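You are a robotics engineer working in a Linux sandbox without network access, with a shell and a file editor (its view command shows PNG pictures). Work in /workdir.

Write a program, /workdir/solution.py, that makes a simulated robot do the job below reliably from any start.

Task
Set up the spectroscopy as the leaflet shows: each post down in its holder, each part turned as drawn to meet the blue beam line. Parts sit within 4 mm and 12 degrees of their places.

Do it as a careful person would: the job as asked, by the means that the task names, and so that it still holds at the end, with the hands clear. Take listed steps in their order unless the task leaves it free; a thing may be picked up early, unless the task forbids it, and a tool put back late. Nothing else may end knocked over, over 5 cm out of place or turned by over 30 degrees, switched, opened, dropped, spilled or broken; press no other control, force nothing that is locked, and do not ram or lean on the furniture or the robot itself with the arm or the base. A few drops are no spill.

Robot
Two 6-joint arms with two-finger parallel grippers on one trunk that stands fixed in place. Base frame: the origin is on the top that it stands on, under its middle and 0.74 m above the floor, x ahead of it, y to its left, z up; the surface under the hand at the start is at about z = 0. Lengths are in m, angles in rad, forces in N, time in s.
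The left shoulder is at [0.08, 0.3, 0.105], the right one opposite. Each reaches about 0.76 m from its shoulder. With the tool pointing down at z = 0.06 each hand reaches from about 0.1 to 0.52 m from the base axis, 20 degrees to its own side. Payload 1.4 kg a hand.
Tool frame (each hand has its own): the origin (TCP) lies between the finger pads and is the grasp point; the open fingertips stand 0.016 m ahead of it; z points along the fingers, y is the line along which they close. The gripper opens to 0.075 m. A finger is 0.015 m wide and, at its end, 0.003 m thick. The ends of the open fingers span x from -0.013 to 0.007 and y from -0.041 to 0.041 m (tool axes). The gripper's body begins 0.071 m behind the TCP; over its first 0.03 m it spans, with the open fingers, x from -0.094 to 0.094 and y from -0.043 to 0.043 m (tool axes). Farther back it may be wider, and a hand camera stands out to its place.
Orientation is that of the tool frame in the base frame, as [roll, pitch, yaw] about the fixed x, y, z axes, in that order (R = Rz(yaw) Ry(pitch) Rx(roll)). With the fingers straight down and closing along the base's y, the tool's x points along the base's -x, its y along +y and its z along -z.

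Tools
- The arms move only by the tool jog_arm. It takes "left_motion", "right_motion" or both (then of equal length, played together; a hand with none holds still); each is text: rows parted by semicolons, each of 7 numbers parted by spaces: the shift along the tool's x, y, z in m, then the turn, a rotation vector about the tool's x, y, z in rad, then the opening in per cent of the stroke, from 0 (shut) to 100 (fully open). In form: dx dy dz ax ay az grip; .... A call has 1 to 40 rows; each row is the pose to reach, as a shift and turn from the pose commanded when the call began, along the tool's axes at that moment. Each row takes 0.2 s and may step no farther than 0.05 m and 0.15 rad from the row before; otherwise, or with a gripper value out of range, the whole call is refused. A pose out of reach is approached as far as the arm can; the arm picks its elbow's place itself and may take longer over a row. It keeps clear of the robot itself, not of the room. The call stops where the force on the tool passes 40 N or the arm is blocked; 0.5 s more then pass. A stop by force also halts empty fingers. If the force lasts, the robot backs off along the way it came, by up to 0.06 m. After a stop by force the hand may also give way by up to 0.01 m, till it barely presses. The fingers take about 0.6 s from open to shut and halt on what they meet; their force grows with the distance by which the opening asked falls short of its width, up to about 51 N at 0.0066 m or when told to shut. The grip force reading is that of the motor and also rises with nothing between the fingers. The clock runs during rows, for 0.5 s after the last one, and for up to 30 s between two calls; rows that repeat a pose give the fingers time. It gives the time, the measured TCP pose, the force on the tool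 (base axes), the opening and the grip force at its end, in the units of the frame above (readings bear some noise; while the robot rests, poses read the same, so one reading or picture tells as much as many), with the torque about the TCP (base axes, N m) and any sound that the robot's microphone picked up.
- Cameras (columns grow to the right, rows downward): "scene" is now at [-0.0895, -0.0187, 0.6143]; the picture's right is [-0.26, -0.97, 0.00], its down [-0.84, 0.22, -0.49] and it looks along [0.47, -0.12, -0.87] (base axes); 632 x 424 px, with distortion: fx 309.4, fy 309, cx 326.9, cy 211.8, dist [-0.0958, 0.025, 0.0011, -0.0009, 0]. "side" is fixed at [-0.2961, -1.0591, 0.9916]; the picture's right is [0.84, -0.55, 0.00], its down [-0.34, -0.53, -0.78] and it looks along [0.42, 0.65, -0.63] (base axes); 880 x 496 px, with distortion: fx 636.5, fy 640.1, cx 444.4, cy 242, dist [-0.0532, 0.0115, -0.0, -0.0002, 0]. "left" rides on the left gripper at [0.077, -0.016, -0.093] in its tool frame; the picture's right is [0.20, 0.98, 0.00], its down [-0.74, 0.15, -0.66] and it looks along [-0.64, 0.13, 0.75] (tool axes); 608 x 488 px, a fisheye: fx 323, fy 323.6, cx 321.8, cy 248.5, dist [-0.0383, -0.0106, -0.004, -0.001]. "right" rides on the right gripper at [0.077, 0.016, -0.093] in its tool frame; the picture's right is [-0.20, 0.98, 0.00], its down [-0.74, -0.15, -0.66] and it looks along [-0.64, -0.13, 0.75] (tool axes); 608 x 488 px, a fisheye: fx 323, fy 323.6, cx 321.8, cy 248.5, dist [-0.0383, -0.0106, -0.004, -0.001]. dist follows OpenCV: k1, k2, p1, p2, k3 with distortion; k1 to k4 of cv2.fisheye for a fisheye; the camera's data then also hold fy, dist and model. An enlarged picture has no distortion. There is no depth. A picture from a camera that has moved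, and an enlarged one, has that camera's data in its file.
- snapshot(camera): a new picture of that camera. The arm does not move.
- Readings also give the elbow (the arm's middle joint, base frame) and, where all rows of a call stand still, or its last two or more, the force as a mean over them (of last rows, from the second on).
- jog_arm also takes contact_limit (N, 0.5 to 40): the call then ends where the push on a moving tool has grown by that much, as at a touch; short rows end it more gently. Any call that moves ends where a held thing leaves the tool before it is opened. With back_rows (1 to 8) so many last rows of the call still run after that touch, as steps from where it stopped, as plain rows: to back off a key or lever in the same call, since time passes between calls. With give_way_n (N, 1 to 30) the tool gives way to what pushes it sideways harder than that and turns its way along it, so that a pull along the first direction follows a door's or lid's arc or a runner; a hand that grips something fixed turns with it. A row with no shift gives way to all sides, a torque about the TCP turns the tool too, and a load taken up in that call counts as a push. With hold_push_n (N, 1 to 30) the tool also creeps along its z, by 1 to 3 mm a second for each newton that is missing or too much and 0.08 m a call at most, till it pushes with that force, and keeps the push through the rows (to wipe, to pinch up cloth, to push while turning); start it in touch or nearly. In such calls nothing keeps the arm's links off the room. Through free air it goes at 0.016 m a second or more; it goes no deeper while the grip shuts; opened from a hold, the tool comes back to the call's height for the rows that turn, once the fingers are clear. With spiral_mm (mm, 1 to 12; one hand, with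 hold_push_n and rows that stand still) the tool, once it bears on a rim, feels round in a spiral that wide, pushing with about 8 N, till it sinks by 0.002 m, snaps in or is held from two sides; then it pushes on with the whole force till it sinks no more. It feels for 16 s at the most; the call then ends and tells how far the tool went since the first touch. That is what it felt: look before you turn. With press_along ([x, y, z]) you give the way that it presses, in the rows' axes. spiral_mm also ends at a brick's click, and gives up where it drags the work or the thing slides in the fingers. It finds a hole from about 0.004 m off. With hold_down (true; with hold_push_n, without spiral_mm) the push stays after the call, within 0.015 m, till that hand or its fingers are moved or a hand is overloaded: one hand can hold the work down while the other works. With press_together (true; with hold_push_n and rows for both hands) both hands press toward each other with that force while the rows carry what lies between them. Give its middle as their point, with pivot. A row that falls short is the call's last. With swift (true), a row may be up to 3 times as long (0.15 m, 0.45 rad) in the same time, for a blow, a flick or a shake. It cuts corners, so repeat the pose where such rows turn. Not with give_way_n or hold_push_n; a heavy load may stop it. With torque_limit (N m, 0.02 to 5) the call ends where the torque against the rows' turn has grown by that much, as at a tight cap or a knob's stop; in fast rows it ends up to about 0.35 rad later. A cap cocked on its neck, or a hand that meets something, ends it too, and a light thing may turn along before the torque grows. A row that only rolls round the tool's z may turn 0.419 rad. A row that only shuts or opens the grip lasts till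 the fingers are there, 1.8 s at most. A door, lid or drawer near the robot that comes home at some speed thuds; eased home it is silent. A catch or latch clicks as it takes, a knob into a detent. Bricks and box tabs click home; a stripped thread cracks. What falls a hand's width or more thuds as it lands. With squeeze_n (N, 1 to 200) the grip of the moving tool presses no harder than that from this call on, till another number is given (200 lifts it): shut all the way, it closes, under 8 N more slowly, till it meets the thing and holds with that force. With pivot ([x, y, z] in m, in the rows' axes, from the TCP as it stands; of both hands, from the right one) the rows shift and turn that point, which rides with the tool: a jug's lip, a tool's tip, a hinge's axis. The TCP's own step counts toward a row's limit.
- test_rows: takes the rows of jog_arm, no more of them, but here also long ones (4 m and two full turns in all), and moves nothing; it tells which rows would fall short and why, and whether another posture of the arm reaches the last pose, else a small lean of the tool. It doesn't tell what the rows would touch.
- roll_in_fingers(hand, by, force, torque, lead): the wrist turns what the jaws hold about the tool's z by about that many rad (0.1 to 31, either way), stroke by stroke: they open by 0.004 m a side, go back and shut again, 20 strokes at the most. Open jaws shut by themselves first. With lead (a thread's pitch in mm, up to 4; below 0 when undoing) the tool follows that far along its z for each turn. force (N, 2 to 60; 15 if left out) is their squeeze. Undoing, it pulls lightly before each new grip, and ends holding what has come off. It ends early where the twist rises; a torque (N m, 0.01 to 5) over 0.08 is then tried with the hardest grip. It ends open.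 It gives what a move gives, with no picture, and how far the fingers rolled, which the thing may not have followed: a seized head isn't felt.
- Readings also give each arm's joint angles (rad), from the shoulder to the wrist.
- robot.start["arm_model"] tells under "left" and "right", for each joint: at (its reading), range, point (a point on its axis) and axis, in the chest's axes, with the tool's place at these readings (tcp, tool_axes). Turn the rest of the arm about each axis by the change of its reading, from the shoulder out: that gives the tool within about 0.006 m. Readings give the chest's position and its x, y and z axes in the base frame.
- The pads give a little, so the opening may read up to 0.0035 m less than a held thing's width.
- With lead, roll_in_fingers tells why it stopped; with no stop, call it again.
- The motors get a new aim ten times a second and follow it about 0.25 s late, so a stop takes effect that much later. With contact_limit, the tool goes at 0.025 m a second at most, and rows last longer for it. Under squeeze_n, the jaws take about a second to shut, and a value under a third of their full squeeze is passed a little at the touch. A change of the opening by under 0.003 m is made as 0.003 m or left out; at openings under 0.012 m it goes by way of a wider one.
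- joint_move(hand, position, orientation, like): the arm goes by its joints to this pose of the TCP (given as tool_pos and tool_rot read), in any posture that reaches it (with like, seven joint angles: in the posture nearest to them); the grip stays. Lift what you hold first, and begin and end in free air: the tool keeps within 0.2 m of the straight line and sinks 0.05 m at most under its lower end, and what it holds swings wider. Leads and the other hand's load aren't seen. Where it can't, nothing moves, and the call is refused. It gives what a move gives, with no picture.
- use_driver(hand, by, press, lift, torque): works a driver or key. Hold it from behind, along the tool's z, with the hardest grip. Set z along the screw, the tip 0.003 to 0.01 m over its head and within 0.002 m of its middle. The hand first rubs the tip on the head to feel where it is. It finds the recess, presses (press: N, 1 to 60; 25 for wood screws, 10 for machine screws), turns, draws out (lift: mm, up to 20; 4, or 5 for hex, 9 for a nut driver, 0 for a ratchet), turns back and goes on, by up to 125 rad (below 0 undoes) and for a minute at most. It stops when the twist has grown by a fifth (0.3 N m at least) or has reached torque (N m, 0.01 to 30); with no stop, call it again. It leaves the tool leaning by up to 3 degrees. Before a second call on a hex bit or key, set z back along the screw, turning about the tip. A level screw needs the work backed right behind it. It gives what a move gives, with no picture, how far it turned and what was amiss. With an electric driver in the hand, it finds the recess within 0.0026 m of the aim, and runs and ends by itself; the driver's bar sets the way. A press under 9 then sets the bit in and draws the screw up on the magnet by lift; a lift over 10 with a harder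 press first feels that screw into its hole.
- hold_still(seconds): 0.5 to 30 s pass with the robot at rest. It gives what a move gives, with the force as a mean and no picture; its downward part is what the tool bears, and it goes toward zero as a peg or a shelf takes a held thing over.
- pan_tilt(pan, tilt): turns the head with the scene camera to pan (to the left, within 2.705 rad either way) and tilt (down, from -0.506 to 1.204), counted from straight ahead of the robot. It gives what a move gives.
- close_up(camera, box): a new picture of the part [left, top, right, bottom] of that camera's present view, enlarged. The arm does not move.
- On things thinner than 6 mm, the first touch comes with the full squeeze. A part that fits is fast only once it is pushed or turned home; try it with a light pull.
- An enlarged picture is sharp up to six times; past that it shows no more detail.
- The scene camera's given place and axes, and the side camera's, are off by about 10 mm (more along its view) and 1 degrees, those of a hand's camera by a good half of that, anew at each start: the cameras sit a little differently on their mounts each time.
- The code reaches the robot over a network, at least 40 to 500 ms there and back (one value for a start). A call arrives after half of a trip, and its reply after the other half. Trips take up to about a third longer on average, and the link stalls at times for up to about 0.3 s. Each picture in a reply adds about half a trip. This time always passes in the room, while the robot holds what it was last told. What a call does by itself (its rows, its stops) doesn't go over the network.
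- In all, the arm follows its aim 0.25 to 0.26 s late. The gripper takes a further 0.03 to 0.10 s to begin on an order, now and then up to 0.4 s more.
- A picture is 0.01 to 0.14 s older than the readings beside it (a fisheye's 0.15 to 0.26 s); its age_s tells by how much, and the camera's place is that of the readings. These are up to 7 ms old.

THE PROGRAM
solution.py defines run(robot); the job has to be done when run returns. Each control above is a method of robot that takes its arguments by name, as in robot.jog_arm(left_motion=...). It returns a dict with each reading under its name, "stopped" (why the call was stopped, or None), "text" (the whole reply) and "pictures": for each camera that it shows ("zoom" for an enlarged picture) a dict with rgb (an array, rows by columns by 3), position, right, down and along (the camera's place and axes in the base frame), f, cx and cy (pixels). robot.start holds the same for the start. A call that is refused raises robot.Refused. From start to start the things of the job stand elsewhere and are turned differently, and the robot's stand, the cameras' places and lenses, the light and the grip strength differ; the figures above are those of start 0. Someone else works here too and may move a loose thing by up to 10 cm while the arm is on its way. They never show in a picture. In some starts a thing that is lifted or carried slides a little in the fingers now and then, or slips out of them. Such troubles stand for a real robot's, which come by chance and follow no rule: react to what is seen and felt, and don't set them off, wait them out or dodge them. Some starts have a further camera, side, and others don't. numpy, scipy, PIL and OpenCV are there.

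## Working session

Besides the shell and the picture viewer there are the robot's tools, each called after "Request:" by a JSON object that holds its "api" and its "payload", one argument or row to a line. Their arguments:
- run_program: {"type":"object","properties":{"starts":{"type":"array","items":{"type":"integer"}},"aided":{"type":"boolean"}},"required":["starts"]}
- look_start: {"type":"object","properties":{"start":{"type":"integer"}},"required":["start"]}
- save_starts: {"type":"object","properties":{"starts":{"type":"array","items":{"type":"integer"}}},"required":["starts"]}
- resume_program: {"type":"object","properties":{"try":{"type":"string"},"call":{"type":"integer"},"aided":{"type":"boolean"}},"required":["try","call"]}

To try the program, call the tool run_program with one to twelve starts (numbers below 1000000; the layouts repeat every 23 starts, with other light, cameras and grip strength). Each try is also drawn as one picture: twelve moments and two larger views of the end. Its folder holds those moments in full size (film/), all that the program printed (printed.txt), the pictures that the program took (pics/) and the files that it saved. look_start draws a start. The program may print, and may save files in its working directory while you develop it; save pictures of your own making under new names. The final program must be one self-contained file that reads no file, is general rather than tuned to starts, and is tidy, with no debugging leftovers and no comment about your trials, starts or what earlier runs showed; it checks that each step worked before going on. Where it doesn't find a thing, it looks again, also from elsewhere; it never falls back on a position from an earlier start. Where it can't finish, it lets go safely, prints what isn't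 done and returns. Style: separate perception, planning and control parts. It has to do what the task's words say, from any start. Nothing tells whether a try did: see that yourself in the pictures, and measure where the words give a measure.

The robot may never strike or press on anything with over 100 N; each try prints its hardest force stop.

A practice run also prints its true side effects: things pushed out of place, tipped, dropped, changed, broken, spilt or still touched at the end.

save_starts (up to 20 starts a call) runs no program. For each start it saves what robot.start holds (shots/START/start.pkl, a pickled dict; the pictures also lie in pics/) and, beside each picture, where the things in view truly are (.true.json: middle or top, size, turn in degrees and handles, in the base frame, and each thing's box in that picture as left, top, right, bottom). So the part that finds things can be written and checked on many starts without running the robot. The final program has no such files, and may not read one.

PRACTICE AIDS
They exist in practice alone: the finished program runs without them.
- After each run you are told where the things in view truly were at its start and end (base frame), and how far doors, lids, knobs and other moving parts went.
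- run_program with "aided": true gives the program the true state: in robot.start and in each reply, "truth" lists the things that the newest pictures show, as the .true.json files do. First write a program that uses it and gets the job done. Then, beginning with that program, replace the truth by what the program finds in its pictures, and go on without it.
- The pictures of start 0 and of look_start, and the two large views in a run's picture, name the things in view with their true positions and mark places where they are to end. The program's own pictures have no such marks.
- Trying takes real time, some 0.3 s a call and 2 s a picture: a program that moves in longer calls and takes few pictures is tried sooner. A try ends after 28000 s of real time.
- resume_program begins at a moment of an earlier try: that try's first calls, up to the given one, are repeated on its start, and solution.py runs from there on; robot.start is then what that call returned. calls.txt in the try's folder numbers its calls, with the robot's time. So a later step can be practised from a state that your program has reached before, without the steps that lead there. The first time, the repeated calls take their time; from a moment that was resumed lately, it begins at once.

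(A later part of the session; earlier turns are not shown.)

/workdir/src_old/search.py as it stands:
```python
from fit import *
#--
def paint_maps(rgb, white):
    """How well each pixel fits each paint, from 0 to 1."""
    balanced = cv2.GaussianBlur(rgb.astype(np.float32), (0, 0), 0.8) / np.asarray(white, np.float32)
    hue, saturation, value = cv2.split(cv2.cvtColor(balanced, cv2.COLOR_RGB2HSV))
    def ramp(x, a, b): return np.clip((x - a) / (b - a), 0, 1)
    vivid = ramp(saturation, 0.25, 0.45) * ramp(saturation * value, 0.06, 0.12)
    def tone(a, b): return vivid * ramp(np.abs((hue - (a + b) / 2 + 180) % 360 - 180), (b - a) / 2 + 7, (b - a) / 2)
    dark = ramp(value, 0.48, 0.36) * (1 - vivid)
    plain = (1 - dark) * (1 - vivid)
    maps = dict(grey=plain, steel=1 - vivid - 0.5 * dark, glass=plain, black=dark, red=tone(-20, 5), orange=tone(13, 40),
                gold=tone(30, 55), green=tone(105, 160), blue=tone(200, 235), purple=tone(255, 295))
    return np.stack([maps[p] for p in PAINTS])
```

```bash
cd /workdir; cat src/geom.py src/kin.py src/shape.py src/parts.py
```

```text
from functools import cached_property, lru_cache
import numpy as np
import cv2
from scipy.optimize import least_squares
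from scipy.spatial import ConvexHull, cKDTree
from scipy.spatial.transform import Rotation
def trace(*a,**k): HOOK[0](*a,**k)
HOOK=[lambda *a,**k:None]
#--
# ======================================================================
# Geometry: poses are 4 x 4 matrices, lengths in m, angles in rad
# ======================================================================

MM = 0.001
X, Y, Z = np.eye(3)


def unit(v):
    v = np.asarray(v, float)
    return v / (np.linalg.norm(v, axis=-1, keepdims=True) + 1e-12)


def turn(vector):
    """Rotation matrix of a rotation vector."""
    return cv2.Rodrigues(np.asarray(vector, float).reshape(3, 1))[0]


def turn_vector(rotation):
    return Rotation.from_matrix(rotation[:3, :3]).as_rotvec()


def turn_between(a, b):
    """Smallest rotation that takes direction a to direction b."""
    axis = np.cross(a, b)
    if np.linalg.norm(axis) < 1e-9 and np.dot(a, b) < 0:
        return turn(np.pi * unit(np.cross(a, X if abs(a[0]) < 0.9 else Y)))
    return turn(unit(axis) * np.arctan2(np.linalg.norm(axis), np.dot(a, b)))


def angle_between(a, b):
    return float(np.arctan2(np.linalg.norm(np.cross(a, b)), np.dot(a, b)))


def spins(count, whole=2 * np.pi):
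    """Rotations about z, evenly spread."""
    return [turn(Z * whole * k / count) for k in range(count)]


def wrap(angle, period=2 * np.pi):
    return (angle + period / 2) % period - period / 2


def pose(position=(0, 0, 0), rotation=None):
    result = np.eye(4)
    result[:3, 3] = position
    if rotation is not None:
        result[:3, :3] = rotation
    return result


def inverse(p):
    return pose(-p[:3, :3].T @ p[:3, 3], p[:3, :3].T)


def nudge(vector):
    """Pose of a shift and a rotation vector, given as six numbers."""
    return pose(vector[:3], turn(vector[3:6]))


def apply(p, points):
    return np.asarray(points) @ p[:3, :3].T + p[:3, 3]


def shifted(p, shift):
    return pose(p[:3, 3] + shift, p[:3, :3])


def turned_about(p, point, rotation):
    """Pose p, turned about a point of the frame that it is given in."""
    return pose(point + rotation @ (p[:3, 3] - point), rotation @ p[:3, :3])


def heading(p):
    return float(np.arctan2(p[1, 0], p[0, 0]))


def gap(a, b):
    """Distance and angle between two poses."""
    return (float(np.linalg.norm(a[:3, 3] - b[:3, 3])),
            float(np.linalg.norm(turn_vector(a[:3, :3].T @ b[:3, :3]))))


def blend(a, b, share):
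    return pose(a[:3, 3] + share * (b[:3, 3] - a[:3, 3]),
                a[:3, :3] @ turn(share * turn_vector(a[:3, :3].T @ b[:3, :3])))
from geom import *
#--
# ======================================================================
# Kinematics of one arm
# ======================================================================

class Chain:
    """Base yaw, three pitch joints, a side joint and a roll; sizes come from the arm model."""

    def __init__(self, model, chest):
        used = [i for i, axis in enumerate(model["axis"]) if np.any(axis)]
        self.used = used
        self.at = np.array(model["at"], float)[used]
        self.limits = np.array(model["range"], float)[used]
        self.points = np.array(model["point"], float)[used] + chest
        self.axes = unit(np.array(model["axis"], float)[used])
        left, _, right = np.linalg.svd(np.array(model["tool_axes"], float).T)
        self.tool = pose(np.array(model["tcp"]) + chest, left @ right)
        self.sense = float(np.sign(self.axes[0, 2]))
        self.base = self.points[0] * (1, 1, 0)
        p, roll_axis = self.points, self.tool[:3, 2]
        wrist = p[5] + roll_axis * np.dot(p[4] - p[5], roll_axis)
        self.shoulder = np.array([np.linalg.norm((p[1] - p[0])[:2]), p[1, 2]])
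        self.lengths = [np.linalg.norm(b - a) for a, b in ((p[1], p[2]), (p[2], p[3]), (p[3], wrist))]
        self.crank = angle_between(p[2] - p[1], p[3] - p[2]) - self.at[2]
        self.wrist_in_tool = apply(inverse(self.tool), wrist)
        self.twists = np.zeros((6, 4, 4))
        self.twists[:, :3, :3] = np.cross(np.eye(3), self.axes[:, None])
        self.twists[:, :3, 3] = np.cross(self.points, self.axes)

    def forward(self, q):
        """Tool poses for joint angles (..., 6)."""
        moved = np.eye(4)
        for twist, angle in zip(self.twists, np.moveaxis(q - self.at, -1, 0)):
            angle = angle[..., None, None]
            moved = moved @ (np.eye(4) + np.sin(angle) * twist + (1 - np.cos(angle)) * (twist @ twist))
        return moved @ self.tool

    def solve(self, tools, offsets=0.0):
        """Joint angles for tool poses (..., 4, 4), and how far they stay inside their ranges."""
        tools = np.asarray(tools)
        along, across = tools[..., :3, 2], tools[..., :3, 0]
        wrist = tools[..., :3, 3] + tools[..., :3, :3] @ self.wrist_in_tool - self.base
        azimuth = np.arctan2(wrist[..., 1], wrist[..., 0])
        out = np.stack([np.cos(azimuth), np.sin(azimuth), 0 * azimuth], -1)
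        normal = np.cross(Z, out)
        side = np.arcsin(np.clip((along * normal).sum(-1), -1, 1))
        pitch = np.arctan2((along * out).sum(-1), along[..., 2]) % (2 * np.pi)
        upper, fore, last = self.lengths
        r = np.hypot(wrist[..., 0], wrist[..., 1]) - last * np.sin(pitch) - self.shoulder[0]
        z = wrist[..., 2] - last * np.cos(pitch) - self.shoulder[1]
        cosine = (r * r + z * z - upper ** 2 - fore ** 2) / (2 * upper * fore)
        bend = np.arccos(np.clip(cosine, -1, 1))
        lift = np.arctan2(r, z) - np.arctan2(fore * np.sin(bend), upper + fore * np.cos(bend))
        unrolled = np.cos(pitch)[..., None] * out - np.sin(pitch)[..., None] * Z
        roll = np.arctan2((np.cross(unrolled, across) * along).sum(-1), (unrolled * across).sum(-1))
        q = np.stack([self.sense * azimuth, lift, bend - self.crank, pitch - lift - bend + self.crank,
                      np.pi / 2 - self.sense * side, self.sense * roll], -1) - offsets
        margin = np.minimum(q - self.limits[:, 0], self.limits[:, 1] - q).min(-1)
        margin = np.minimum(margin, 2 * np.hypot(wrist[..., 0], wrist[..., 1]) - 0.07)
        return q, np.minimum(margin, np.where(cosine < 1, bend - 0.25, 0.75 - cosine))

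    def skeleton(self, q):
        """Shoulder, elbow, wrist joint and wrist centre for joint angles (..., 6)."""
        azimuth = self.sense * q[..., 0]
        out = np.stack([np.cos(azimuth), np.sin(azimuth), 0 * azimuth], -1)
        points = [self.base + self.shoulder[0] * out + self.shoulder[1] * Z]
        slopes = (q[..., 1], q[..., 1] + q[..., 2] + self.crank, q[..., 1:4].sum(-1))
        for length, slope in zip(self.lengths, slopes):
            points.append(points[-1] + length * (np.sin(slope)[..., None] * out + np.cos(slope)[..., None] * Z))
        return np.stack(points, -2)
from geom import *
#--
# ======================================================================
# Shapes: unions of convex pieces, with points on their edges and faces
# ======================================================================

PAINTS = ("grey", "steel", "glass", "black", "red", "orange", "gold", "green", "blue", "purple")
PAINT_WEIGHTS = np.array([0.1, 0.3, 0.3, 1, 1, 1, 1, 1, 1, 1])
SLAB_NORMALS = unit([X, Y, Z, X + Y, X - Y, X + Z, X - Z, Y + Z, Y - Z])


def block(xs, ys, zs, paint, bevel=0.0):
    """A box between the given limits in mm, with bevelled edges."""
    middle = np.mean([xs, ys, zs], axis=1)
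    half = np.ptp([xs, ys, zs], axis=1) / 2
    signs = np.array([[a, b, c] for a in (-1, 1) for b in (-1, 1) for c in (-1, 1)])
    corners = [middle + signs * (half - bevel * (1 - axis)) for axis in np.eye(3)]
    return np.unique(np.concatenate(corners), axis=0) * MM, paint


def circle(axis, centre, level, radius, sides=24):
    """Points in mm round an axis (0, 1 or 2); centre holds the two other coordinates."""
    angles = (np.arange(sides) + 0.5) * 2 * np.pi / sides
    flat = np.asarray(centre) + radius * np.c_[np.cos(angles), np.sin(angles)]
    return np.insert(flat, axis, level, axis=1)


def rod(axis, centre, ends, radius, paint, bevel=(0.0, 0.0), sides=24):
    rings = [circle(axis, centre, level, r, sides) for level, r in
             ((ends[0], radius - bevel[0]), (ends[0] + bevel[0], radius),
              (ends[1] - bevel[1], radius), (ends[1], radius - bevel[1]))]
    return np.unique(np.concatenate(rings), axis=0) * MM, paint


def solid(corners, paint):
    return np.array(corners, float) * MM, paint


def outline(corners, normal, paint=None):
    """A closed line drawn on a face that has the given normal."""
    return np.array(corners, float) * MM, np.array(normal, float), paint


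class Shape:
    def __init__(self, pieces, outlines=(), spacing=2.0 * MM):
        self.pieces = pieces
        self.corners = np.concatenate([corners for corners, _ in pieces])
        self.low, self.high = self.corners.min(0), self.corners.max(0)
        self.middle = (self.low + self.high) / 2
        self.radius = np.linalg.norm(self.corners - self.middle, axis=1).max()
        hulls = [ConvexHull(corners) for corners, _ in pieces]
        self.centre_of_mass = np.average([c.mean(0) for c, _ in pieces], axis=0, weights=[h.volume for h in hulls])
        planes = [np.unique(np.round(hull.equations, 6), axis=0) for hull in hulls]
        self.planes = np.concatenate(planes)
        self.first_plane = np.cumsum([0] + [len(p) for p in planes[:-1]])
        slabs = np.array([[(c @ SLAB_NORMALS.T).min(0), (c @ SLAB_NORMALS.T).max(0)] for c, _ in pieces])
        self.slab_middle, self.slab_half = slabs.mean(1), np.ptp(slabs, axis=1) / 2
        self._find_edges(hulls, outlines, spacing)
        self._find_skin(hulls, 1.5 * spacing)
        self.glances = {}

    @cached_property
    def hull_points(self):
        """Points about 7 mm apart all over the shape, its outermost corners among them."""
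        points = np.r_[self.corners[np.argmax(self.corners @ np.r_[SLAB_NORMALS, -SLAB_NORMALS].T, axis=0)], self.skin]
        kept = list(range(18))
        nearest = np.linalg.norm(points[:, None] - points[kept], axis=2).min(1)
        while nearest.max() > 7 * MM:
            kept.append(nearest.argmax())
            nearest = np.minimum(nearest, np.linalg.norm(points - points[kept[-1]], axis=1))
        return points[kept]

    def depths(self, points):
        """How far points lie outside each piece (below zero: inside)."""
        return np.maximum.reduceat(points @ self.planes[:, :3].T + self.planes[:, 3], self.first_plane, axis=-1)

    def _find_edges(self, hulls, outlines, spacing):
        lines = []
        for number, hull in enumerate(hulls):
            for face, neighbours in enumerate(hull.neighbors):
                for corner, other in enumerate(neighbours):
                    a, b = hull.equations[face, :3], hull.equations[other, :3]
                    if other > face and a @ b < 0.9999:
                        ends = hull.points[np.delete(hull.simplices[face], corner)]
                        lines.append((*ends, a, b, a @ b < 0.88, self.pieces[number][1], number))
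        for corners, normal, paint in outlines:
            for a, b in zip(corners, np.roll(corners, -1, axis=0)):
                lines.append((a, b, normal, normal, True, paint, -1))
        rows, rest = [], 0.5
        for a, b, *details in lines:
            rest += np.linalg.norm(b - a) / spacing
            count, rest = int(rest), rest % 1
            rows += [(a + (b - a) * (i + 0.5) / count, unit(b - a), *details) for i in range(count)]
        at, along, first, second, crease, paint, owner = (np.array(column) for column in zip(*rows))
        others = np.arange(len(hulls)) != owner[:, None]
        keep = ~((self.depths(at) < -0.1 * MM) & others).any(1)
        alike = others & (np.array([p for _, p in self.pieces], object) == paint[:, None]) & (owner >= 0)[:, None]
        for a, b in ((first, second), (second, first)):
            beyond = unit(b - a * (a * b).sum(1, keepdims=True))
            keep &= ~((self.depths(at + 0.4 * MM * beyond - 0.1 * MM * a) < 0) & alike).any(1)
        self.edge, self.edge_along, self.crease = at[keep], along[keep], crease[keep]
        self.edge_faces = np.stack([first[keep], second[keep]], 1)
        self.edge_sharp = np.where((owner < 0) | ((first * second).sum(1) < 0.3), 1.0, 0.4)[keep]

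    def _find_skin(self, hulls, spacing):
        random, found = np.random.default_rng(0), []
        for hull, (_, paint) in zip(hulls, self.pieces):
            triangles = hull.points[hull.simplices]
            areas = np.linalg.norm(np.cross(*(triangles[:, 1:] - triangles[:, :1]).swapaxes(0, 1)), axis=1) / 2
            count = int(areas.sum() / spacing ** 2) + 1
            faces = np.searchsorted(np.cumsum(areas), (np.arange(count) + 0.5) * areas.sum() / count)
            points = np.einsum("nk,nkd->nd", random.dirichlet([1, 1, 1], count), triangles[faces])
            found.append(np.c_[points, hull.equations[faces, :3], np.full(count, PAINTS.index(paint))])
        found = np.concatenate(found)
        found = found[self.depths(found[:, :3] + 0.2 * MM * found[:, 3:6]).min(1) > 0]
        self.skin, self.skin_normal, self.skin_paint = found[:, :3], found[:, 3:6], found[:, 6].astype(int)

    def hides(self, points, eye, grown=-0.15 * MM):
        """Which of the points the shape hides from an eye (all in its own frame)."""
        planes = self.planes.astype(np.float32)
        start = points.astype(np.float32) @ planes[:, :3].T + (planes[:, 3] - np.float32(grown))
        end = planes[:, :3] @ eye.astype(np.float32) + (planes[:, 3] - np.float32(grown))
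        with np.errstate(divide="ignore", invalid="ignore"):
            share = start / (start - end)
        enter = np.where(start > 0, np.where(end > 0, 2, share), 0)
        leave = np.where((start <= 0) & (end > 0), share, 1)
        return (np.maximum.reduceat(enter, self.first_plane, axis=1)
                < np.minimum.reduceat(leave, self.first_plane, axis=1)).any(1)

    def seen_edges(self, eye):
        """Numbers of the edge points that an eye sees, and which of them lie on a contour."""
        facing = np.einsum("nkd,nd->nk", self.edge_faces, eye - self.edge) > 0
        contour = facing[:, 0] != facing[:, 1]
        numbers = np.flatnonzero(contour | (self.crease & facing[:, 0]))
        numbers = numbers[~self.hides(self.edge[numbers], eye)]
        return numbers, contour[numbers]

    def seen_skin(self, eye):
        slant = (self.skin_normal * unit(eye - self.skin)).sum(1)
        numbers = np.flatnonzero(slant > 0.1)
        numbers = numbers[~self.hides(self.skin[numbers], eye)]
        return numbers, slant[numbers]

    def glance(self, eye, count=70):
        """Numbers of a few of the edge points and of the face points in sight from about there."""
        distance = np.linalg.norm(eye - self.middle)
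        key = (*np.round(5 * (eye - self.middle) / distance).astype(int), round(np.log(distance)))
        if key not in self.glances:
            edges, contour = self.seen_edges(eye)
            faces, slant = self.seen_skin(eye)
            self.glances[key] = (thinned(edges, np.where(contour, 1.0, 0.6 * self.edge_sharp[edges]), count),
                                 thinned(faces, slant * PAINT_WEIGHTS[self.skin_paint[faces]], count // 2))
        return self.glances[key]

    def distances(self, points):
        """Lower bounds of how far points lie from the shape."""
        if len(self.planes) < 10:
            return self.depths(points).min(1)
        along = points @ SLAB_NORMALS.T
        return (np.abs(along[:, None] - self.slab_middle) - self.slab_half).max(2).min(1)

    def resting_turns(self):
        """Orientations in which the shape can lie on a flat top, the steadiest first."""
        centre = self.centre_of_mass
        planes = ConvexHull(self.corners).equations
        heights = -(planes[:, :3] @ centre + planes[:, 3])
        normals = []
        for normal in planes[np.argsort(heights), :3]:
            if all(normal @ other < 0.97 for other in normals):
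                tipped = unit(normal + 0.2 * unit(np.cross(normal, SLAB_NORMALS + 0.01)))
                tipped = np.r_[tipped, unit(2 * normal - tipped)]
                if ((self.corners - centre) @ tipped.T).max(0).min() > ((self.corners - centre) @ normal).max():
                    normals.append(normal)
        return [turn_between(normal, -Z) for normal in normals]


def thinned(numbers, weights, count):
    """About count of the numbers, evenly drawn by weight."""
    if not len(numbers):
        return numbers
    return numbers[np.searchsorted(np.cumsum(weights), (np.arange(count) + 0.5) * weights.sum() / count)]
from shape import *
#--
# ======================================================================
# The kit: shapes in mm, with the origin under the middle, z up and the front toward +y
# ======================================================================

SIGNS = (-1, 1)


def post(length):
    return rod(2, (0, 0), (0, length), 6.35, "steel", (0.8, 0))


def square(half_x, half_y, z):
    return [(-half_x, -half_y, z), (half_x, -half_y, z), (half_x, half_y, z), (-half_x, half_y, z)]


def mirror_shape():
    pieces = [post(53), block((-22, 22), (-6.9, 6.9), (53, 69.2), "red", 2),
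              block((5.8, 22), (-6.9, 6.9), (53, 97), "red", 2),
              block((-20.4, 20.4), (11.5, 20.4), (54.6, 95.4), "red", 2),
              rod(1, (0, 75), (20.4, 24.4), 14.1, "black")]
    for s in SIGNS:
        pieces += [rod(1, (14 * s, 75 + 14 * s), (-20.5, 11.5), 2.8, "steel", sides=16),
                   rod(1, (14 * s, 75 + 14 * s), (-30.3, -20.5), 7.2, "steel", sides=16)]
    return Shape(pieces, [outline(circle(1, (0, 75), 24.4, 11.5), Y)])


def cube_table_shape():
    wall = [(x, s * y, z) for s in SIGNS for x, y, z in
            ((16, 14, 65), (16, 14, 70), (15, 15, 65), (15, 15, 70), (10.4, 10.4, 65), (10.4, 10.4, 68.8),
             (11.4, 11.4, 70))]
    floor = [corner for z in (55.4, 65) for corner in square(16, 14, z) + square(14, 16, z)]
    walls = [solid(np.round(np.array(wall) @ turn(Z * k * np.pi / 2), 6), "purple") for k in range(4)]
    return Shape([post(55.4), solid(floor, "purple")] + walls)


def detector_shape():
    return Shape([post(56.7), block((-18, 18), (-10.8, 10.8), (56.7, 93.8), "green", 1),
                  rod(2, (0, 0), (93.8, 105), 5, "steel", sides=16), rod(1, (0, 75), (10.8, 16.2), 12.2, "steel")],
                 [outline(circle(1, (0, 75), 16.2, 5), Y)])


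def collimator_shape():
    return Shape([post(58), block((-17, 17), (-5.9, 5.9), (58, 92), "blue", 1.1),
                  rod(1, (0, 75), (-14, 15.9), 6.1, "steel", sides=16),
                  rod(1, (0, 75), (-24.2, -14), 4.6, "green", sides=16)])


def waveplate_shape():
    return Shape([post(52), block((-8, 8), (-6, 6), (52, 55), "black"), rod(1, (0, 75), (-6, 6), 21, "gold", sides=32),
                  rod(1, (0, 75), (-7.5, 7.5), 18.25, "gold")],
                 [outline(circle(1, (0, 75), 7.5 * s, 9), s * Y) for s in SIGNS])


def iris_shape():
    return Shape([post(56.8), block((-7, 7), (-5, 5), (56.8, 60), "black"),
                  rod(1, (0, 75.2), (-5, 5), 17, "black", sides=32), rod(2, (0, 0), (91, 101), 2, "steel", sides=16)],
                 [outline(circle(1, (0, 75.2), 5 * s, 11), s * Y) for s in SIGNS])


def vees(xs, floor, paint):
    """The four wedges on which the cell lies."""
    return [solid([(s * x, t * y, floor + z) for x in xs for y, z in ((4.4, 0), (14.3, 10.1), (18.5, 5.9), (12.6, 0))],
                  paint) for s in SIGNS for t in SIGNS]


def cradle_shape():
    ends = [block(sorted((40 * s, 43 * s)), (-18, 18), (60.5, 70.9), "steel") for s in SIGNS]
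    return Shape([post(55.9), block((-43, 43), (-18, 18), (55.9, 60.5), "steel")] + ends
                 + vees((27.2, 38.1), 60.5, "steel"))


def jacket_shape():
    walls = [block((-26.5, 26.5), sorted((17.5 * s, 13.4 * s)), (0, 31.5), "orange") for s in SIGNS]
    return Shape([block((-26.5, 26.5), (-17.5, 17.5), (27.2, 31.5), "orange")] + walls,
                 [outline(square(21.5, 13.2, 31.5), Z)])


def cell_shape():
    bands = [rod(0, (0, 12.5), sorted((18.2 * s, 24 * s)), 12.55, "gold") for s in SIGNS]
    return Shape([rod(0, (0, 12.5), (-37.5, 37.5), 12.4, "glass")] + bands)


def cube_shape():
    line = [(9.4 * s + 0.6 * t, -9.4 * s + 0.6 * t, z) for s in SIGNS for t in SIGNS for z in (19.9, 20.2)]
    return Shape([block((-10, 10), (-10, 10), (0, 20), "glass"), solid(line, "black")], spacing=1.2 * MM)


class Kind:
    """A kind of part. Each grip is (point between the pads, closing axis, width, cost)."""

    def __init__(self, name, shape, paint, fold, grips, squeeze=200, has_post=True, stands=True, rests=None):
        self.name, self.shape, self.paint, self.fold = name, shape, paint, fold
        self.squeeze, self.has_post, self.stands = squeeze, has_post, stands
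        self.grips = [(np.array(point) * MM, axis, width * MM, cost) for point, axis, width, cost in grips]
        self.symmetries = [pose(rotation=turn(Z * k * 2 * np.pi / fold)) for k in range(fold)]
        self.usual_rests = rests or [np.eye(3)]
        self.other_rests = []
        for rest in shape.resting_turns() if name != "cell" else [turn(Y * np.pi / 2)]:
            if all(rest[2] @ (other @ twin[:3, :3])[2] < 0.97
                   for other in self.usual_rests + self.other_rests for twin in self.symmetries):
                self.other_rests.append(rest)


def make_kinds():
    by_post = [((0, 0, 43), axis, 12.7, 3) for axis in unit([X, Y, X + Y, X - Y])]
    mirror_grips = [((17, -4.95, 92), Y, 50.7, 0.5), ((18.3, -4.95, 93.3), Y, 50.7, 1.0), ((15, 6.75, 65), Y, 27.3, 0.8),
                    ((0, 0, 64), X, 44, 0.2), ((0, 17, 88), X, 40.8, 0), ((0, 16, 75), X, 40.8, 0.2)]
    cell_grips = [((0, 0, 12.5), turn(X * roll) @ Y, 25, abs(roll)) for roll in (0, -0.3, 0.3, -0.6, 0.6)]
    cradle_grips = [((0, 0, 58), turn(X * roll) @ Y, 36, 6 * abs(roll)) for roll in (0, -0.25, 0.25)]
    kinds = [
        Kind("mirror", mirror_shape(), "red", 1, mirror_grips, stands=False,
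             rests=[turn(-Y * np.pi / 2), np.eye(3), turn(-X * np.pi / 2)]),
        Kind("cradle", cradle_shape(), None, 2, cradle_grips + by_post),
        Kind("cube table", cube_table_shape(), "purple", 4, [((0, 0, 62), axis, 32, 0) for axis in (X, Y)]),
        Kind("detector", detector_shape(), "green", 1,
             [((0, 0, 82), X, 36, 0), ((0, 0, 72), X, 36, 0.2), ((0, 2.7, 81), Y, 27, 1.5)] + by_post),
        Kind("iris", iris_shape(), "black", 2, [((0, 0, 87), Y, 10, 0), ((0, 0, 75), X, 34, 0.8)] + by_post),
        Kind("waveplate", waveplate_shape(), "gold", 2, [((0, 0, 87), Y, 15, 0), ((0, 0, 75), X, 42, 0.8)] + by_post),
        Kind("collimator", collimator_shape(), "blue", 1,
             [((0, 0, 80), X, 34, 0)] + [((13 * s, 0, 86), Y, 11.8, 0.8) for s in SIGNS] + by_post),
        Kind("cube", cube_shape(), None, 2, [((0, 0, 15.5), axis, 20, 0) for axis in (X, Y)], 15, has_post=False),
        Kind("cell", cell_shape(), "gold", 2, cell_grips, 12, has_post=False),
        Kind("jacket", jacket_shape(), "orange", 2, [((0, 0, 24), Y, 35, 0), ((0, 0, 27), X, 53, 1.5)], 20,
             has_post=False)]
    return {kind.name: kind for kind in kinds}


KINDS = make_kinds()

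# The breadboard, with x to the right and y to the top of the leaflet's view from above.
BOARD_TOP, HOLDER_TOP, HOLDER_FLOOR = 22.7 * MM, 55.7 * MM, 25.7 * MM
DOTS = np.array([(x, y, 23) for x in np.arange(-137.5, 140, 25) for y in np.arange(-100, 101, 25)]) * MM

# The leaflet's steps in order. Each has a kind of part; either its holder, or its height on the parts that
# bear it; and the turn in degrees that takes the kind's front (+y) to where it is drawn.
STEPS = {name: (KINDS["mirror" if "mirror" in name else name], seat, degrees) for name, seat, degrees in (
    ("end mirror", (-128, 72), -90), ("cradle", (-42, 72), 0), ("cube table", (42, 72), 0),
    ("back mirror", (121, 88), 135), ("front mirror", (121, -88), 45), ("detector", (42, 0), 0),
    ("cube", (65, "cube table"), 0), ("cell", (61.2, "cradle"), 0),
    ("iris", (38, -72), 90), ("waveplate", (-38, -72), 90), ("collimator", (-115, -72), -90),
    ("jacket", (60.5, "cradle", "cell"), 0))}
HOLDERS = np.array([seat for kind, seat, _ in STEPS.values() if kind.has_post]) * MM

PLATE = Shape([block((-150, 150), (-112.5, 112.5), (10, 22.7), "grey")], spacing=8 * MM)
HOLDER = Shape([rod(2, (0, 0), (22.7, 55.7), 12, "black")], spacing=4 * MM)
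BOARD = Shape(PLATE.pieces + [rod(2, seat / MM, (22.7, 55.7), 12, "black", sides=12) for seat in HOLDERS],
              spacing=5 * MM)
STANDS = [Shape([block((-x, x), (-y, y), (0, 26), "black")], spacing=6 * MM) for x, y in ((68, 103), (66, 60))]
CELL_REST = Shape([block((-28, 28), (-19, 19), (0, 4.4), "black")] + vees((19, 28), 4.4, "black"))
STANDS.append(CELL_REST)
LEAN = turn(Y * np.radians(28))
LEAFLET = Shape([solid([LEAN @ (x, y, z) for x in (0, 2) for y in (-210, 210) for z in (1, 302)], "grey")],
                [outline([LEAN @ corner for corner in ((0, -y, 7), (0, y, 7), (0, y, z), (0, -y, z))], LEAN @ -X)
                 for y, z in ((202, 140), (67.5, 271))], spacing=12 * MM)


class Thing:
    """A shape at a pose. It hides from a camera what lies within its halo."""

    def __init__(self, shape, where, kind=None, halo=0.8 * MM):
        self.shape, self.pose, self.kind, self.halo = shape, where, kind, halo
        self.information, self.seen_in, self.held = np.diag([1e6] * 3 + [1e5] * 3), None, False

    @property
    def centre(self):
        return apply(self.pose, self.shape.middle)

    def clouds(self):
        return [apply(self.pose, corners) for corners, _ in self.shape.pieces]
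```

```bash
cd /workdir; cat src/body.py src/view.py src/fit.py src/search.py
```

```text
from parts import *
from kin import *
#--
# ======================================================================
# The robot's body: the hand in its tool frame, and balls that cover an arm
# ======================================================================

STROKE = 75 * MM
PAD = np.array([-2, 0, 7]) * MM
# Sections of a finger in mm: z, the x of its slanted edge, its inner and its outer y.
FINGER_SECTIONS = np.array([(15.5, -5.3, 0, 2.5), (-11.7, -29, 1.1, 7.45), (-50, -63, 2.8, 23.7), (-71, -70, 3, 26)])
FINGER_FRONT = 6.6


def finger_pieces(sign, opening=0.0):
    sections = [[(x, sign * (y + opening / MM / 2), z) for x in (far, FINGER_FRONT) for y in (inner, outer)]
                for z, far, inner, outer in FINGER_SECTIONS]
    return [solid(a + b, "black") for a, b in zip(sections, sections[1:])]


def finger_points():
    points = []
    for z in (15.5, 11, 6, 0, -6, -12, -21, -31, -41, -51, -61, -71):
        far, inner, outer = (np.interp(-z, -FINGER_SECTIONS[:, 0], column) for column in FINGER_SECTIONS.T[1:])
        count = int((FINGER_FRONT - far) / (7 - 0.15 * z)) + 2
        points += [(x, y, z) for x in np.linspace(far, FINGER_FRONT, count) for y in (inner, outer)]
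    return np.array(points) * MM


FINGERS = {sign: Shape(finger_pieces(sign), spacing=10 * MM) for sign in SIGNS}
FINGER_POINTS = finger_points()
PALM = Shape([block((-94, 9), (-64, 64), (-101, -62), "black")], spacing=20 * MM)
PALM_BALLS = np.array([(x, y, -86, 17) for x in np.linspace(-80, -7, 5) for y in np.linspace(-31, 31, 4)]
                      + [(-44, 0, -120, 38), (-44, 0, -160, 40)]) * MM


def hand_balls(opening, camera):
    """Rows of (x, y, z, radius) that cover a hand whose camera sits at the given pose."""
    fingers = np.concatenate([(FINGER_POINTS + Y * opening / 2) * (1, sign, 1) for sign in SIGNS])
    lens = camera[:3, 3] - 8 * MM * camera[:3, 2]
    stalk = [(*(lens + share * (np.array([0, 0, -0.125]) - lens)), 11 * MM) for share in (0.3, 0.55, 0.8)]
    slides = [(x, sign * (opening / 2 + 0.014), -0.076, 0.014) for x in np.linspace(-0.083, -0.005, 5) for sign in SIGNS]
    return np.r_[np.c_[fingers, np.zeros(len(fingers))], slides, PALM_BALLS, stalk, [(*lens, 23 * MM)]]


def hand_blockers(tool, opening):
    """Shapes and poses of the pieces of a hand that its own camera sees."""
    return [(FINGERS[sign], tool @ pose(Y * sign * opening / 2)) for sign in SIGNS] + [(PALM, tool)]


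def arm_balls(chain, q):
    """Balls (..., n, 4) that cover the links from the shoulder to the wrist."""
    joints = chain.skeleton(q)
    shoulder, elbow, bend, wrist = (joints[..., k, :] for k in range(4))
    normal = unit(np.cross(Z, shoulder - chain.base))
    crank = elbow - 0.058 * np.cross(normal, unit(bend - elbow))
    centres = ([shoulder + share * (elbow - shoulder) for share in np.linspace(0.15, 1, 7)]
               + [crank + share * (bend - crank) for share in np.linspace(0.1, 1, 7)]
               + [wrist, wrist - 0.055 * np.cross(normal, unit(wrist - bend))])
    radii = np.array([42, 40, 40, 40, 42, 46, 52, 50, 44, 40, 40, 40, 42, 46, 42, 42]) * MM
    centres = np.stack(centres, -2)
    return np.concatenate([centres, np.broadcast_to(radii[:, None], centres.shape[:-1] + (1,))], -1)


def moved_balls(tools, balls):
    """Balls of the tool frame at the tool poses (..., 4, 4)."""
    centres = balls[:, :3] @ np.swapaxes(tools[..., :3, :3], -1, -2) + tools[..., None, :3, 3]
    return np.concatenate([centres, np.broadcast_to(balls[:, 3:], centres.shape[:-1] + (1,))], -1)


# What stands fixed: the head's pole, and each arm's foot with its plate.
POLE_BALLS = np.array([(0.01 - 0.3 * z, 0, z, 0.048 if z < 0.12 else 0.035) for z in np.arange(0.02, 0.45, 0.035)]
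                      + [(-0.13, 0, z, 0.09) for z in (0.5, 0.56, 0.62)])
ARM_FOOT = Shape([block((-38, 38), (-102, 102), (0, 8), "black"), rod(2, (0, 0), (0, 65), 42, "black", sides=8),
                  rod(2, (0, 0), (65, 145), 58, "black", sides=8)], spacing=20 * MM)
FOOT_HULL = Shape([(np.r_[ARM_FOOT.pieces[0][0], ARM_FOOT.pieces[1][0]], "black"), ARM_FOOT.pieces[2]], spacing=20 * MM)
from shape import *
#--
# ======================================================================
# Perception, part 1: pictures and their cameras
# ======================================================================

PLUS = cv2.getStructuringElement(cv2.MORPH_CROSS, (3, 3))


class View:
    """One picture with its lens and the pose of its camera."""

    def __init__(self, picture):
        self.rgb = np.ascontiguousarray(picture["rgb"])
        self.size = self.rgb.shape[1::-1]
        self.focal = np.array([picture["f"], picture.get("fy", picture["f"])], float)
        self.centre = np.array([picture["cx"], picture["cy"]], float) - 0.5
        self.lens = picture.get("model") if picture.get("dist") is not None else None
        self.dist = np.asarray(picture["dist"], float) if self.lens else None
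        left, _, right = np.linalg.svd(np.array([picture[k] for k in ("right", "down", "along")], float).T)
        self.stated = pose(picture["position"], left @ right)
        self.pose, self.on_dots = self.stated, False
        self.open, self.openings = np.full(self.rgb.shape[:2], 255, np.uint8), 0

    def pixels(self, local):
        """Pixels of points given in the camera's frame."""
        x, y, z = local[..., 0], local[..., 1], local[..., 2]
        k = self.dist
        if self.lens == "fisheye":
            r = np.hypot(x, y) + 1e-12
            t = np.minimum(np.arctan2(r, z), 1.45)
            t2 = t * t
            scale = t * (1 + t2 * (k[0] + t2 * (k[1] + t2 * (k[2] + t2 * k[3])))) / r
            x, y = x * scale, y * scale
        else:
            z = np.maximum(z, 1e-3)
            x, y = x / z, y / z
            if self.lens:
                r2 = np.minimum(x * x + y * y, 4.0)
                scale = 1 + r2 * (k[0] + r2 * (k[1] + r2 * k[4]))
                x, y = (x * scale + 2 * k[2] * x * y + k[3] * (r2 + 2 * x * x),
                        y * scale + k[2] * (r2 + 2 * y * y) + 2 * k[3] * x * y)
        return np.stack([x, y], -1) * self.focal + self.centre

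    def project(self, points):
        return self.pixels(apply(inverse(self.pose), points))

    def rays(self, pixels):
        """Unit directions of pixels, in the world."""
        flat = np.asarray(pixels, float).reshape(-1, 1, 2)
        matrix = np.array([[self.focal[0], 0, self.centre[0]], [0, self.focal[1], self.centre[1]], [0, 0, 1]])
        if self.lens == "fisheye":
            xy = cv2.fisheye.undistortPoints(flat, matrix, self.dist)
        else:
            xy = cv2.undistortPointsIter(flat, matrix, self.dist, None, None, (cv2.TERM_CRITERIA_COUNT, 20, 0))
        local = unit(np.c_[xy.reshape(-1, 2), np.ones(len(flat))])
        return (local @ self.pose[:3, :3].T).reshape(np.shape(pixels)[:-1] + (3,))

    def on_level(self, pixels, height):
        """World points at a given height that the pixels show."""
        rays = self.rays(pixels)
        return self.pose[:3, 3] + rays * ((height - self.pose[2, 3]) / np.minimum(rays[..., 2:], -1e-3))

    def inside(self, pixels, border=2):
        return np.all((pixels >= border) & (pixels <= np.array(self.size) - 1 - border), axis=-1)

    def scale(self, point):
        """Pixels per metre at a point."""
        return self.focal[0] / np.linalg.norm(point - self.pose[:3, 3], axis=-1)

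    @cached_property
    def white(self):
        """The colour of the table's top."""
        width, height = self.size
        grid = np.mgrid[4:width:8, 4:height:8].reshape(2, -1).T
        spots = self.on_level(grid, 0.0)
        on_table = (np.abs(spots[:, 0] - 0.33) < 0.33) & (np.abs(spots[:, 1]) < 0.7)
        colours = sample(layers(self)[0], grid[on_table] if on_table.sum() > 300 else grid) + 1.0
        bright = colours[colours.min(1) >= 0.45 * np.percentile(colours.min(1), 90)]
        unclipped = bright[bright.max(1) < 248] if (bright.max(1) < 248).mean() > 0.05 else bright
        tint = np.median(unclipped / unclipped.mean(1, keepdims=True), axis=0)
        return tint * np.percentile((colours / tint).max(1), 90)

    def paints(self, colours):
        """How well colours of this picture (rows, columns, 3) fit each of the paints."""
        return paint_fits(np.where(colours.min(2, keepdims=True) > 240, 1, colours / self.white).astype(np.float32))

    def coarse(self, factor):
        return open_maps(self, factor, self.openings)

    def leave_out(self, clouds):
        """From now on, searches pass over the outlines of these clouds of points, and no others."""
        self.open, self.openings = np.full(self.rgb.shape[:2], 255, np.uint8), self.openings + 1
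        for cloud in clouds:
            if apply(inverse(self.pose), cloud)[:, 2].min() > 0.01:
                hull = cv2.convexHull(np.clip(self.project(cloud), -3000, 3000).round().astype(np.int32))
                cv2.fillConvexPoly(self.open, hull, 0)
        self.open = cv2.erode(self.open, PLUS)


def shrunk(image, factor):
    return cv2.resize(image, None, fx=1 / factor, fy=1 / factor, interpolation=cv2.INTER_AREA)


@lru_cache(maxsize=5)
def layers(view):
    """A view's smoothed colours, its edge tensor and the level of its grain."""
    return cv2.GaussianBlur(view.rgb, (0, 0), 0.8), *edge_tensor(view.rgb, 1.0)


@lru_cache(maxsize=44)
def coarse_maps(view, factor):
    """Maps of a view's edges in eight directions and of its paints, that many times smaller."""
    tensor, floor = edge_tensor(shrunk(view.rgb, factor), 0.7)
    lines = []
    for angle in np.arange(8, dtype=np.float32) * np.float32(np.pi / 8):
        strength = np.maximum(across(tensor, np.cos(angle), np.sin(angle)) - floor / 2, 0)
        lines.append(cv2.dilate(strength / (strength + floor + 0.01), PLUS))
    clutter = cv2.GaussianBlur(np.mean(lines, axis=0), (0, 0), 3)
    lines = [cv2.GaussianBlur(line, (0, 0), 0.7) - 0.5 * clutter for line in lines]
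    paints = view.paints(shrunk(cv2.GaussianBlur(view.rgb, (0, 0), 0.8), factor))
    return np.array([(120 * layer).astype(np.int8) for layer in (*lines, *paints)])


@lru_cache(maxsize=3)
def open_maps(view, factor, _version):
    """The coarse maps with a border, and blank where the view is left out."""
    return np.pad(coarse_maps(view, factor) * (shrunk(view.open, factor) > 127), ((0, 0), (1, 1), (1, 1)))


def sample(image, pixels):
    """Bilinear values of an image at pixels (..., 2)."""
    flat = np.asarray(pixels, np.float32).reshape(-1, 2)
    grid = np.zeros(((len(flat) // 512 + 1) * 512, 2), np.float32)
    grid[:len(flat)] = flat
    values = cv2.remap(image, grid.reshape(-1, 512, 2), None, cv2.INTER_LINEAR, borderMode=cv2.BORDER_REPLICATE)
    return values.reshape((-1,) + image.shape[2:])[:len(flat)].reshape(np.shape(pixels)[:-1] + image.shape[2:])


def edge_tensor(rgb, blur):
    """Products of the colour gradients, and the strength up to which an edge may be mere grain."""
    image = cv2.GaussianBlur(np.log(rgb.astype(np.float32) + 25), (0, 0), blur)
    grey = image.mean(2, keepdims=True)
    image = grey + 1.5 * (image - grey)
    dx, dy = (cv2.Scharr(image, -1, *way, scale=blur / 32) for way in ((1, 0), (0, 1)))
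    tensor = np.stack([(dx * dx).sum(2), (dx * dy).sum(2), (dy * dy).sum(2)], -1)
    strength = (tensor[..., 0] + tensor[..., 2])[::3, ::3]
    return tensor, 1.5 * float(np.sqrt(np.percentile(np.r_[strength[strength > 1e-9], 0], 40))) + 0.004


def across(tensor, nx, ny):
    """Strength of an edge whose normal is (nx, ny)."""
    normal = tensor[..., 0] * nx * nx + 2 * tensor[..., 1] * nx * ny + tensor[..., 2] * ny * ny
    return np.sqrt(np.maximum(3.5 * normal - 2.5 * (tensor[..., 0] + tensor[..., 2]), 0))


def ramp(value, start, end):
    return np.clip((value - start) / (end - start), 0, 1)


def paint_fits(colours):
    """How well balanced colours (rows, columns, 3) fit each of the paints, from 0 to 1."""
    hue, saturation, value = cv2.split(cv2.cvtColor(colours, cv2.COLOR_RGB2HSV))
    vivid = ramp(saturation, 0.25, 0.45) * ramp(saturation * value, 0.06, 0.12)
    dark = ramp(value, 0.48, 0.36) * (1 - vivid)
    plain = (1 - dark) * (1 - vivid)
    fits = dict(grey=plain, steel=1 - vivid - 0.5 * dark, glass=plain, black=dark)
    for paint, (low, high) in dict(red=(-20, 5), orange=(13, 40), gold=(30, 55), green=(105, 160),
                                   blue=(200, 235), purple=(255, 295)).items():
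        off = np.abs(wrap(hue - (low + high) / 2, 360)) - (high - low) / 2
        fits[paint] = vivid * ramp(off, 7, 0)
    return np.stack([fits[paint] for paint in PAINTS])
from view import *
from body import *
#--
# ======================================================================
# Perception, part 2: fitting a shape to a picture
# ======================================================================

def hidden(view, points, blockers):
    """Which points lie outside the picture or behind one of the blockers (things, or rows of balls)."""
    eye = view.pose[:3, 3]
    result = ~view.inside(view.project(points))
    rays, depth = unit(points - eye), np.linalg.norm(points - eye, axis=1)
    for blocker in blockers:
        is_thing = isinstance(blocker, Thing)
        balls = np.r_[blocker.centre, blocker.shape.radius + MM][None] if is_thing else blocker
        along = np.clip(rays @ (balls[:, :3] - eye).T, 0, depth[:, None])
        distance = ((balls[:, :3] - eye) ** 2).sum(1) - 2 * along * (rays @ (balls[:, :3] - eye).T) + along ** 2
        behind = (distance < balls[:, 3] ** 2).any(1) & ~result
        if is_thing and behind.any():
            back = inverse(blocker.pose)
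            behind[behind] = blocker.shape.hides(apply(back, points[behind]), apply(back, eye), blocker.halo)
        result |= behind
    return result


class EdgeMatches:
    """For each edge point of a shape in sight, the picture's edges along its normal."""

    def __init__(self, view, shape, where, reach, blockers):
        numbers, contour = shape.seen_edges(apply(inverse(where), view.pose[:3, 3]))
        points = apply(where, shape.edge[numbers])
        pixels = view.project(points)
        tangent = view.project(points + MM * shape.edge_along[numbers] @ where[:3, :3].T) - pixels
        length = np.minimum(np.linalg.norm(tangent, axis=1) / (MM * view.scale(points)), 1)
        weight = length * np.where(contour, 1.0, 0.6 * shape.edge_sharp[numbers])
        keep = (length > 0.2) & ~hidden(view, points, blockers)
        self.in_sight = weight[keep].sum() / (weight.sum() + 1e-9)
        self.points, self.pixels, self.weight = shape.edge[numbers[keep]], pixels[keep], weight[keep]
        self.normal = unit(tangent[keep])[:, ::-1] * (1, -1)
        _, tensor, floor = layers(view)
        steps = np.arange(-np.ceil(reach) - 1, np.ceil(reach) + 1.1)
        spots = self.pixels[:, None] + steps[:, None] * self.normal[:, None]
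        profile = across(sample(tensor, spots), self.normal[:, :1], self.normal[:, 1:])
        before, here, after = profile[:, :-2], profile[:, 1:-1], profile[:, 2:]
        peak = np.maximum(np.where((here > before) & (here >= after), here, 0) - floor, 0)
        bend = np.maximum(2 * here - before - after, 1e-9)
        self.offset = steps[1:-1] + np.clip(0.5 * (after - before) / bend, -0.5, 0.5)
        self.clear, self.strong = peak / (peak + floor), peak / (peak + 0.08)

    def share_met(self, spread):
        """The share of the edges that are met beyond chance, all directions counting about alike."""
        met = [(self.clear * np.exp(-0.5 * (self.offset / spread - at) ** 2)).max(1, initial=0)
               for at in (0, -5, -3.5, 3.5, 5)]
        angles = np.arctan2(self.normal[:, 1], self.normal[:, 0])
        weights = self.weight * np.cos(angles - np.arange(6)[:, None] * np.pi / 6) ** 10
        counts = weights.sum(1) / (weights.sum() + 1e-9)
        chance = 0.6 * np.mean(met[1:], axis=0) @ weights.T / (weights.sum(1) + 1e-9)
        shares = np.maximum(weights @ met[0] / (weights.sum(1) + 1e-9) - chance, 0) / (1 - chance)
        return float(np.average((shares + 0.02) ** 0.3, weights=counts ** 0.25 + 1e-9) ** (1 / 0.3))


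def pose_error(where, reference, middle):
    """Shift of a shape's middle and its turn, from a reference pose, in the world's axes."""
    return np.r_[apply(where, middle) - apply(reference, middle), turn_vector(where[:3, :3] @ reference[:3, :3].T)]


def belief(reference, shifts, turns, axes=np.eye(3)):
    """A pose that is expected, with its information matrix from the spreads along and about the axes."""
    frame = np.kron(np.eye(2), axes)
    return reference, frame @ np.diag(np.r_[shifts * np.ones(3), turns * np.ones(3)] ** -2.0) @ frame.T


def fit_pose(view, shape, where, beliefs, blockers, reach=4 * MM):
    """Moves a shape till its edges lie on the picture's. Gives the pose and its information matrix."""
    first = max(reach * view.scale(apply(where, shape.middle)), 2.5)
    for pixel_reach in np.r_[np.geomspace(first, 2, 2 + int(np.log(first / 2) / 0.45)), 2]:
        matches = EdgeMatches(view, shape, where, pixel_reach, blockers)
        spread = pixel_reach / 2.5
        for _ in range(3):
            centre, points = apply(where, shape.middle), apply(where, matches.points)
            pixels = view.project(points + 1e-4 * np.r_[[np.zeros(3)], np.eye(3)][:, None])
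            slope = (((pixels[1:] - pixels[0]) * matches.normal).sum(2) / 1e-4).T
            slope = np.c_[slope, np.cross(points - centre, slope)]
            miss = matches.offset - ((pixels[0] - matches.pixels) * matches.normal).sum(1, keepdims=True)
            vote = (matches.clear * (0.15 + matches.strong) * np.exp(-0.5 * (miss / spread) ** 2)) ** 2
            total = vote.sum(1) + 1e-12
            weight = 0.5 * matches.weight * np.sqrt(total) / (np.sqrt(total) + 0.15) / (1 + spread ** 2)
            information = slope.T @ (slope * weight[:, None])
            pull = slope.T @ (weight * (vote * miss).sum(1) / total)
            for reference, strength in beliefs:
                information = information + strength
                pull = pull - strength @ pose_error(where, reference, shape.middle)
            step = np.linalg.solve(information + np.diag([3e3] * 3 + [5] * 3), pull)
            where = shifted(turned_about(where, centre, turn(step[3:])), step[:3])
    return where, information


def likeness(view, shape, where, blockers):
    """How well the picture bears a pose out, from 0 to 1, and the share of the shape that is in sight."""
    spread = np.clip(0.5 * MM * view.scale(apply(where, shape.middle)), 0.8, 2.0)
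    matches = EdgeMatches(view, shape, where, 6 * spread, blockers)
    numbers, slant = shape.seen_skin(apply(inverse(where), view.pose[:3, 3]))
    points = apply(where, shape.skin[numbers])
    weight = slant * PAINT_WEIGHTS[shape.skin_paint[numbers]] * ~hidden(view, points, blockers)
    fits = view.paints(sample(layers(view)[0], view.project(points))[None])
    fits = fits[shape.skin_paint[numbers], 0, np.arange(len(numbers))]
    paint = float(fits @ weight / (weight.sum() + 1e-9))
    return matches.share_met(spread) * paint * ramp(matches.in_sight, 0.05, 0.3), matches.in_sight
from fit import *
#--
# ======================================================================
# Perception, part 3: searching a picture for a shape
# ======================================================================

def scan(view, shape, turns, spot, grain, steps=7):
    """Tries a shape, lying in each of the turns, at places round a spot on its level.

    Gives (score, pose) for the best place of each turn."""
    turns, eye = np.asarray(turns), view.pose[:3, 3]
    origins = np.c_[spot[:2] - (turns @ shape.middle)[:, :2], spot[2] - (turns[:, 2] @ shape.corners.T).min(1)]
    glances = [shape.glance(rotation.T @ (eye - origin)) for rotation, origin in zip(turns, origins)]
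    edges, faces = (np.array(column) for column in zip(*glances))
    count, back = edges.shape[1], turns.swapaxes(1, 2)
    points = np.concatenate([shape.edge[edges], shape.skin[faces]], 1) @ back + origins[:, None]
    factor = max(1.0, 1.3 ** round(np.log(0.5 * grain * view.scale(points.mean((0, 1)))) / np.log(1.3)))
    maps = view.coarse(factor)
    pixels, by_x, by_y = ((view.project(points + grain * axis) + 0.5) / factor + 1 for axis in (0, X, Y))
    tangent = (view.project(points[:, :count] + MM * shape.edge_along[edges] @ back) + 0.5) / factor + 1
    tangent -= pixels[:, :count]
    direction = np.round(np.arctan2(-tangent[..., 0], tangent[..., 1]) * 8 / np.pi).astype(int) % 8
    layer = np.c_[direction, 8 + shape.skin_paint[faces]] * maps[0].size
    shifts = np.mgrid[-steps:steps + 1, -steps:steps + 1].reshape(2, -1).astype(np.float32)
    index = layer[..., None].astype(np.int32)
    for k, stride, size in ((0, 1, maps.shape[2]), (1, maps.shape[2], maps.shape[1])):
        slopes = np.stack([by_x[..., k] - pixels[..., k], by_y[..., k] - pixels[..., k], pixels[..., k]], -1)
        places = slopes.astype(np.float32) @ np.r_[shifts, np.ones_like(shifts[:1])]
        index = index + np.clip(places, 0, size - 1).astype(np.int32) * np.int32(stride)
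    values = maps.ravel().take(index)
    scores = np.maximum(values[:, :count].mean(1, np.float32), 0) * values[:, count:].mean(1, np.float32) / 120 ** 2
    best = scores.argmax(1)
    return [(scores[k, b], pose(origins[k] + grain * np.r_[shifts[:, b], 0], turns[k])) for k, b in enumerate(best)]


def best_guesses(guesses, shape, twins, count):
    """The best of the scored poses, leaving out those close to a better one."""
    kept = []
    for guess in sorted(guesses, key=lambda g: -g[0])[:40 * count]:
        errors = [pose_error(guess[1] @ twin, other[1], shape.middle) for other in kept for twin in twins]
        if all(np.linalg.norm(e[:3]) > 0.2 * shape.radius or np.linalg.norm(e[3:]) > 0.4 for e in errors):
            kept.append(guess)
            if len(kept) == count:
                break
    return kept


def shows_paint(view, paint, points, radius):
    """Whether the picture has some of that paint (None: some edges) within a radius of each point."""
    factor = 1.3 ** 3
    maps, reach = view.coarse(factor), radius * view.scale(points) / factor
    found = maps[8 + PAINTS.index(paint)] > 70 if paint else maps[:8].max(0) > 40
    sums, pixels = cv2.integral(found.astype(np.uint8)), view.project(points) / factor + 1
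    (left, top), (right, bottom) = (np.clip(pixels + s * reach[:, None], 0, found.shape[::-1]).astype(int).T
                                    for s in SIGNS)
    area = sums[bottom, right] - sums[top, right] - sums[bottom, left] + sums[top, left]
    return area * (radius / reach) ** 2 > 60 * MM ** 2


def board_dots(view, board):
    """Pixels of the dark dots seen on and about the board, found in a picture as from above."""
    grid = np.mgrid[-140:141:1 / 1.5, -180:181:1 / 1.5][::-1] * MM
    pixels = view.project(apply(board, np.stack([*grid, np.full_like(grid[0], DOTS[0, 2])], -1)))
    flat = sample(np.log(view.rgb.astype(np.float32).mean(2) + 8), pixels)
    disc = cv2.getStructuringElement(cv2.MORPH_ELLIPSE, (17, 17))
    depth = cv2.morphologyEx(cv2.GaussianBlur(flat, (0, 0), 1), cv2.MORPH_CLOSE, disc) - flat
    stats = cv2.connectedComponentsWithStats(((depth > 0.22) & view.inside(pixels)).astype(np.uint8))[2]
    dots = []
    for x, y, width, height, area in stats[1:]:
        if max(25, 0.6 * width * height) < area < 130 and max(width, height) < min(16, 1.6 * min(width, height)):
            patch = np.s_[max(y - 1, 0):y + height + 1, max(x - 1, 0):x + width + 1]
            weight = 1 - np.exp(-depth[patch])
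            weight = np.maximum(weight - 0.3 * weight.max(), 0)[..., None]
            dots.append((pixels[patch] * weight).sum((0, 1)) / weight.sum())
    return np.reshape(dots, (-1, 2))


def fit_dots(view, board, reach=7 * MM, least=12, spreads=(0.03, 0.1)):
    """The board's pose in the camera's frame and the middle of the dots that gave it, or None."""
    dots, start = board_dots(view, board), inverse(view.pose) @ board
    if len(dots) < least:
        return None
    tree, local = cKDTree(dots), start
    for tolerance in (reach, 0.6 * reach, 2.5 * MM, 1.2 * MM, 0.7 * MM):
        points = apply(local, DOTS)
        distance, nearest = tree.query(view.pixels(points))
        met = distance < np.maximum(tolerance * view.focal[0] / np.linalg.norm(points, axis=1), 0.8)
        if met.sum() < least:
            return None
        middle = DOTS[met].mean(0)

        def moved(x):
            return start @ pose(middle) @ nudge(x) @ pose(-middle)

        def misses(x):
            pixels = view.pixels(apply(moved(x), DOTS[met]))
            return np.r_[(pixels - dots[nearest[met]]).ravel(), 0.3 * x / np.repeat(spreads, 3)]

        local = moved(least_squares(misses, np.zeros(6), loss="soft_l1", f_scale=0.5, x_scale=[0.1] * 3 + [1] * 3,
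                                    max_nfev=12).x)
    on_board = np.all(np.abs(apply(inverse(board), view.on_level(dots, DOTS[0, 2]))[:, :2]) < (0.15, 0.11), axis=1)
    return (local, middle) if met.sum() > 0.45 * on_board.sum() else None
```

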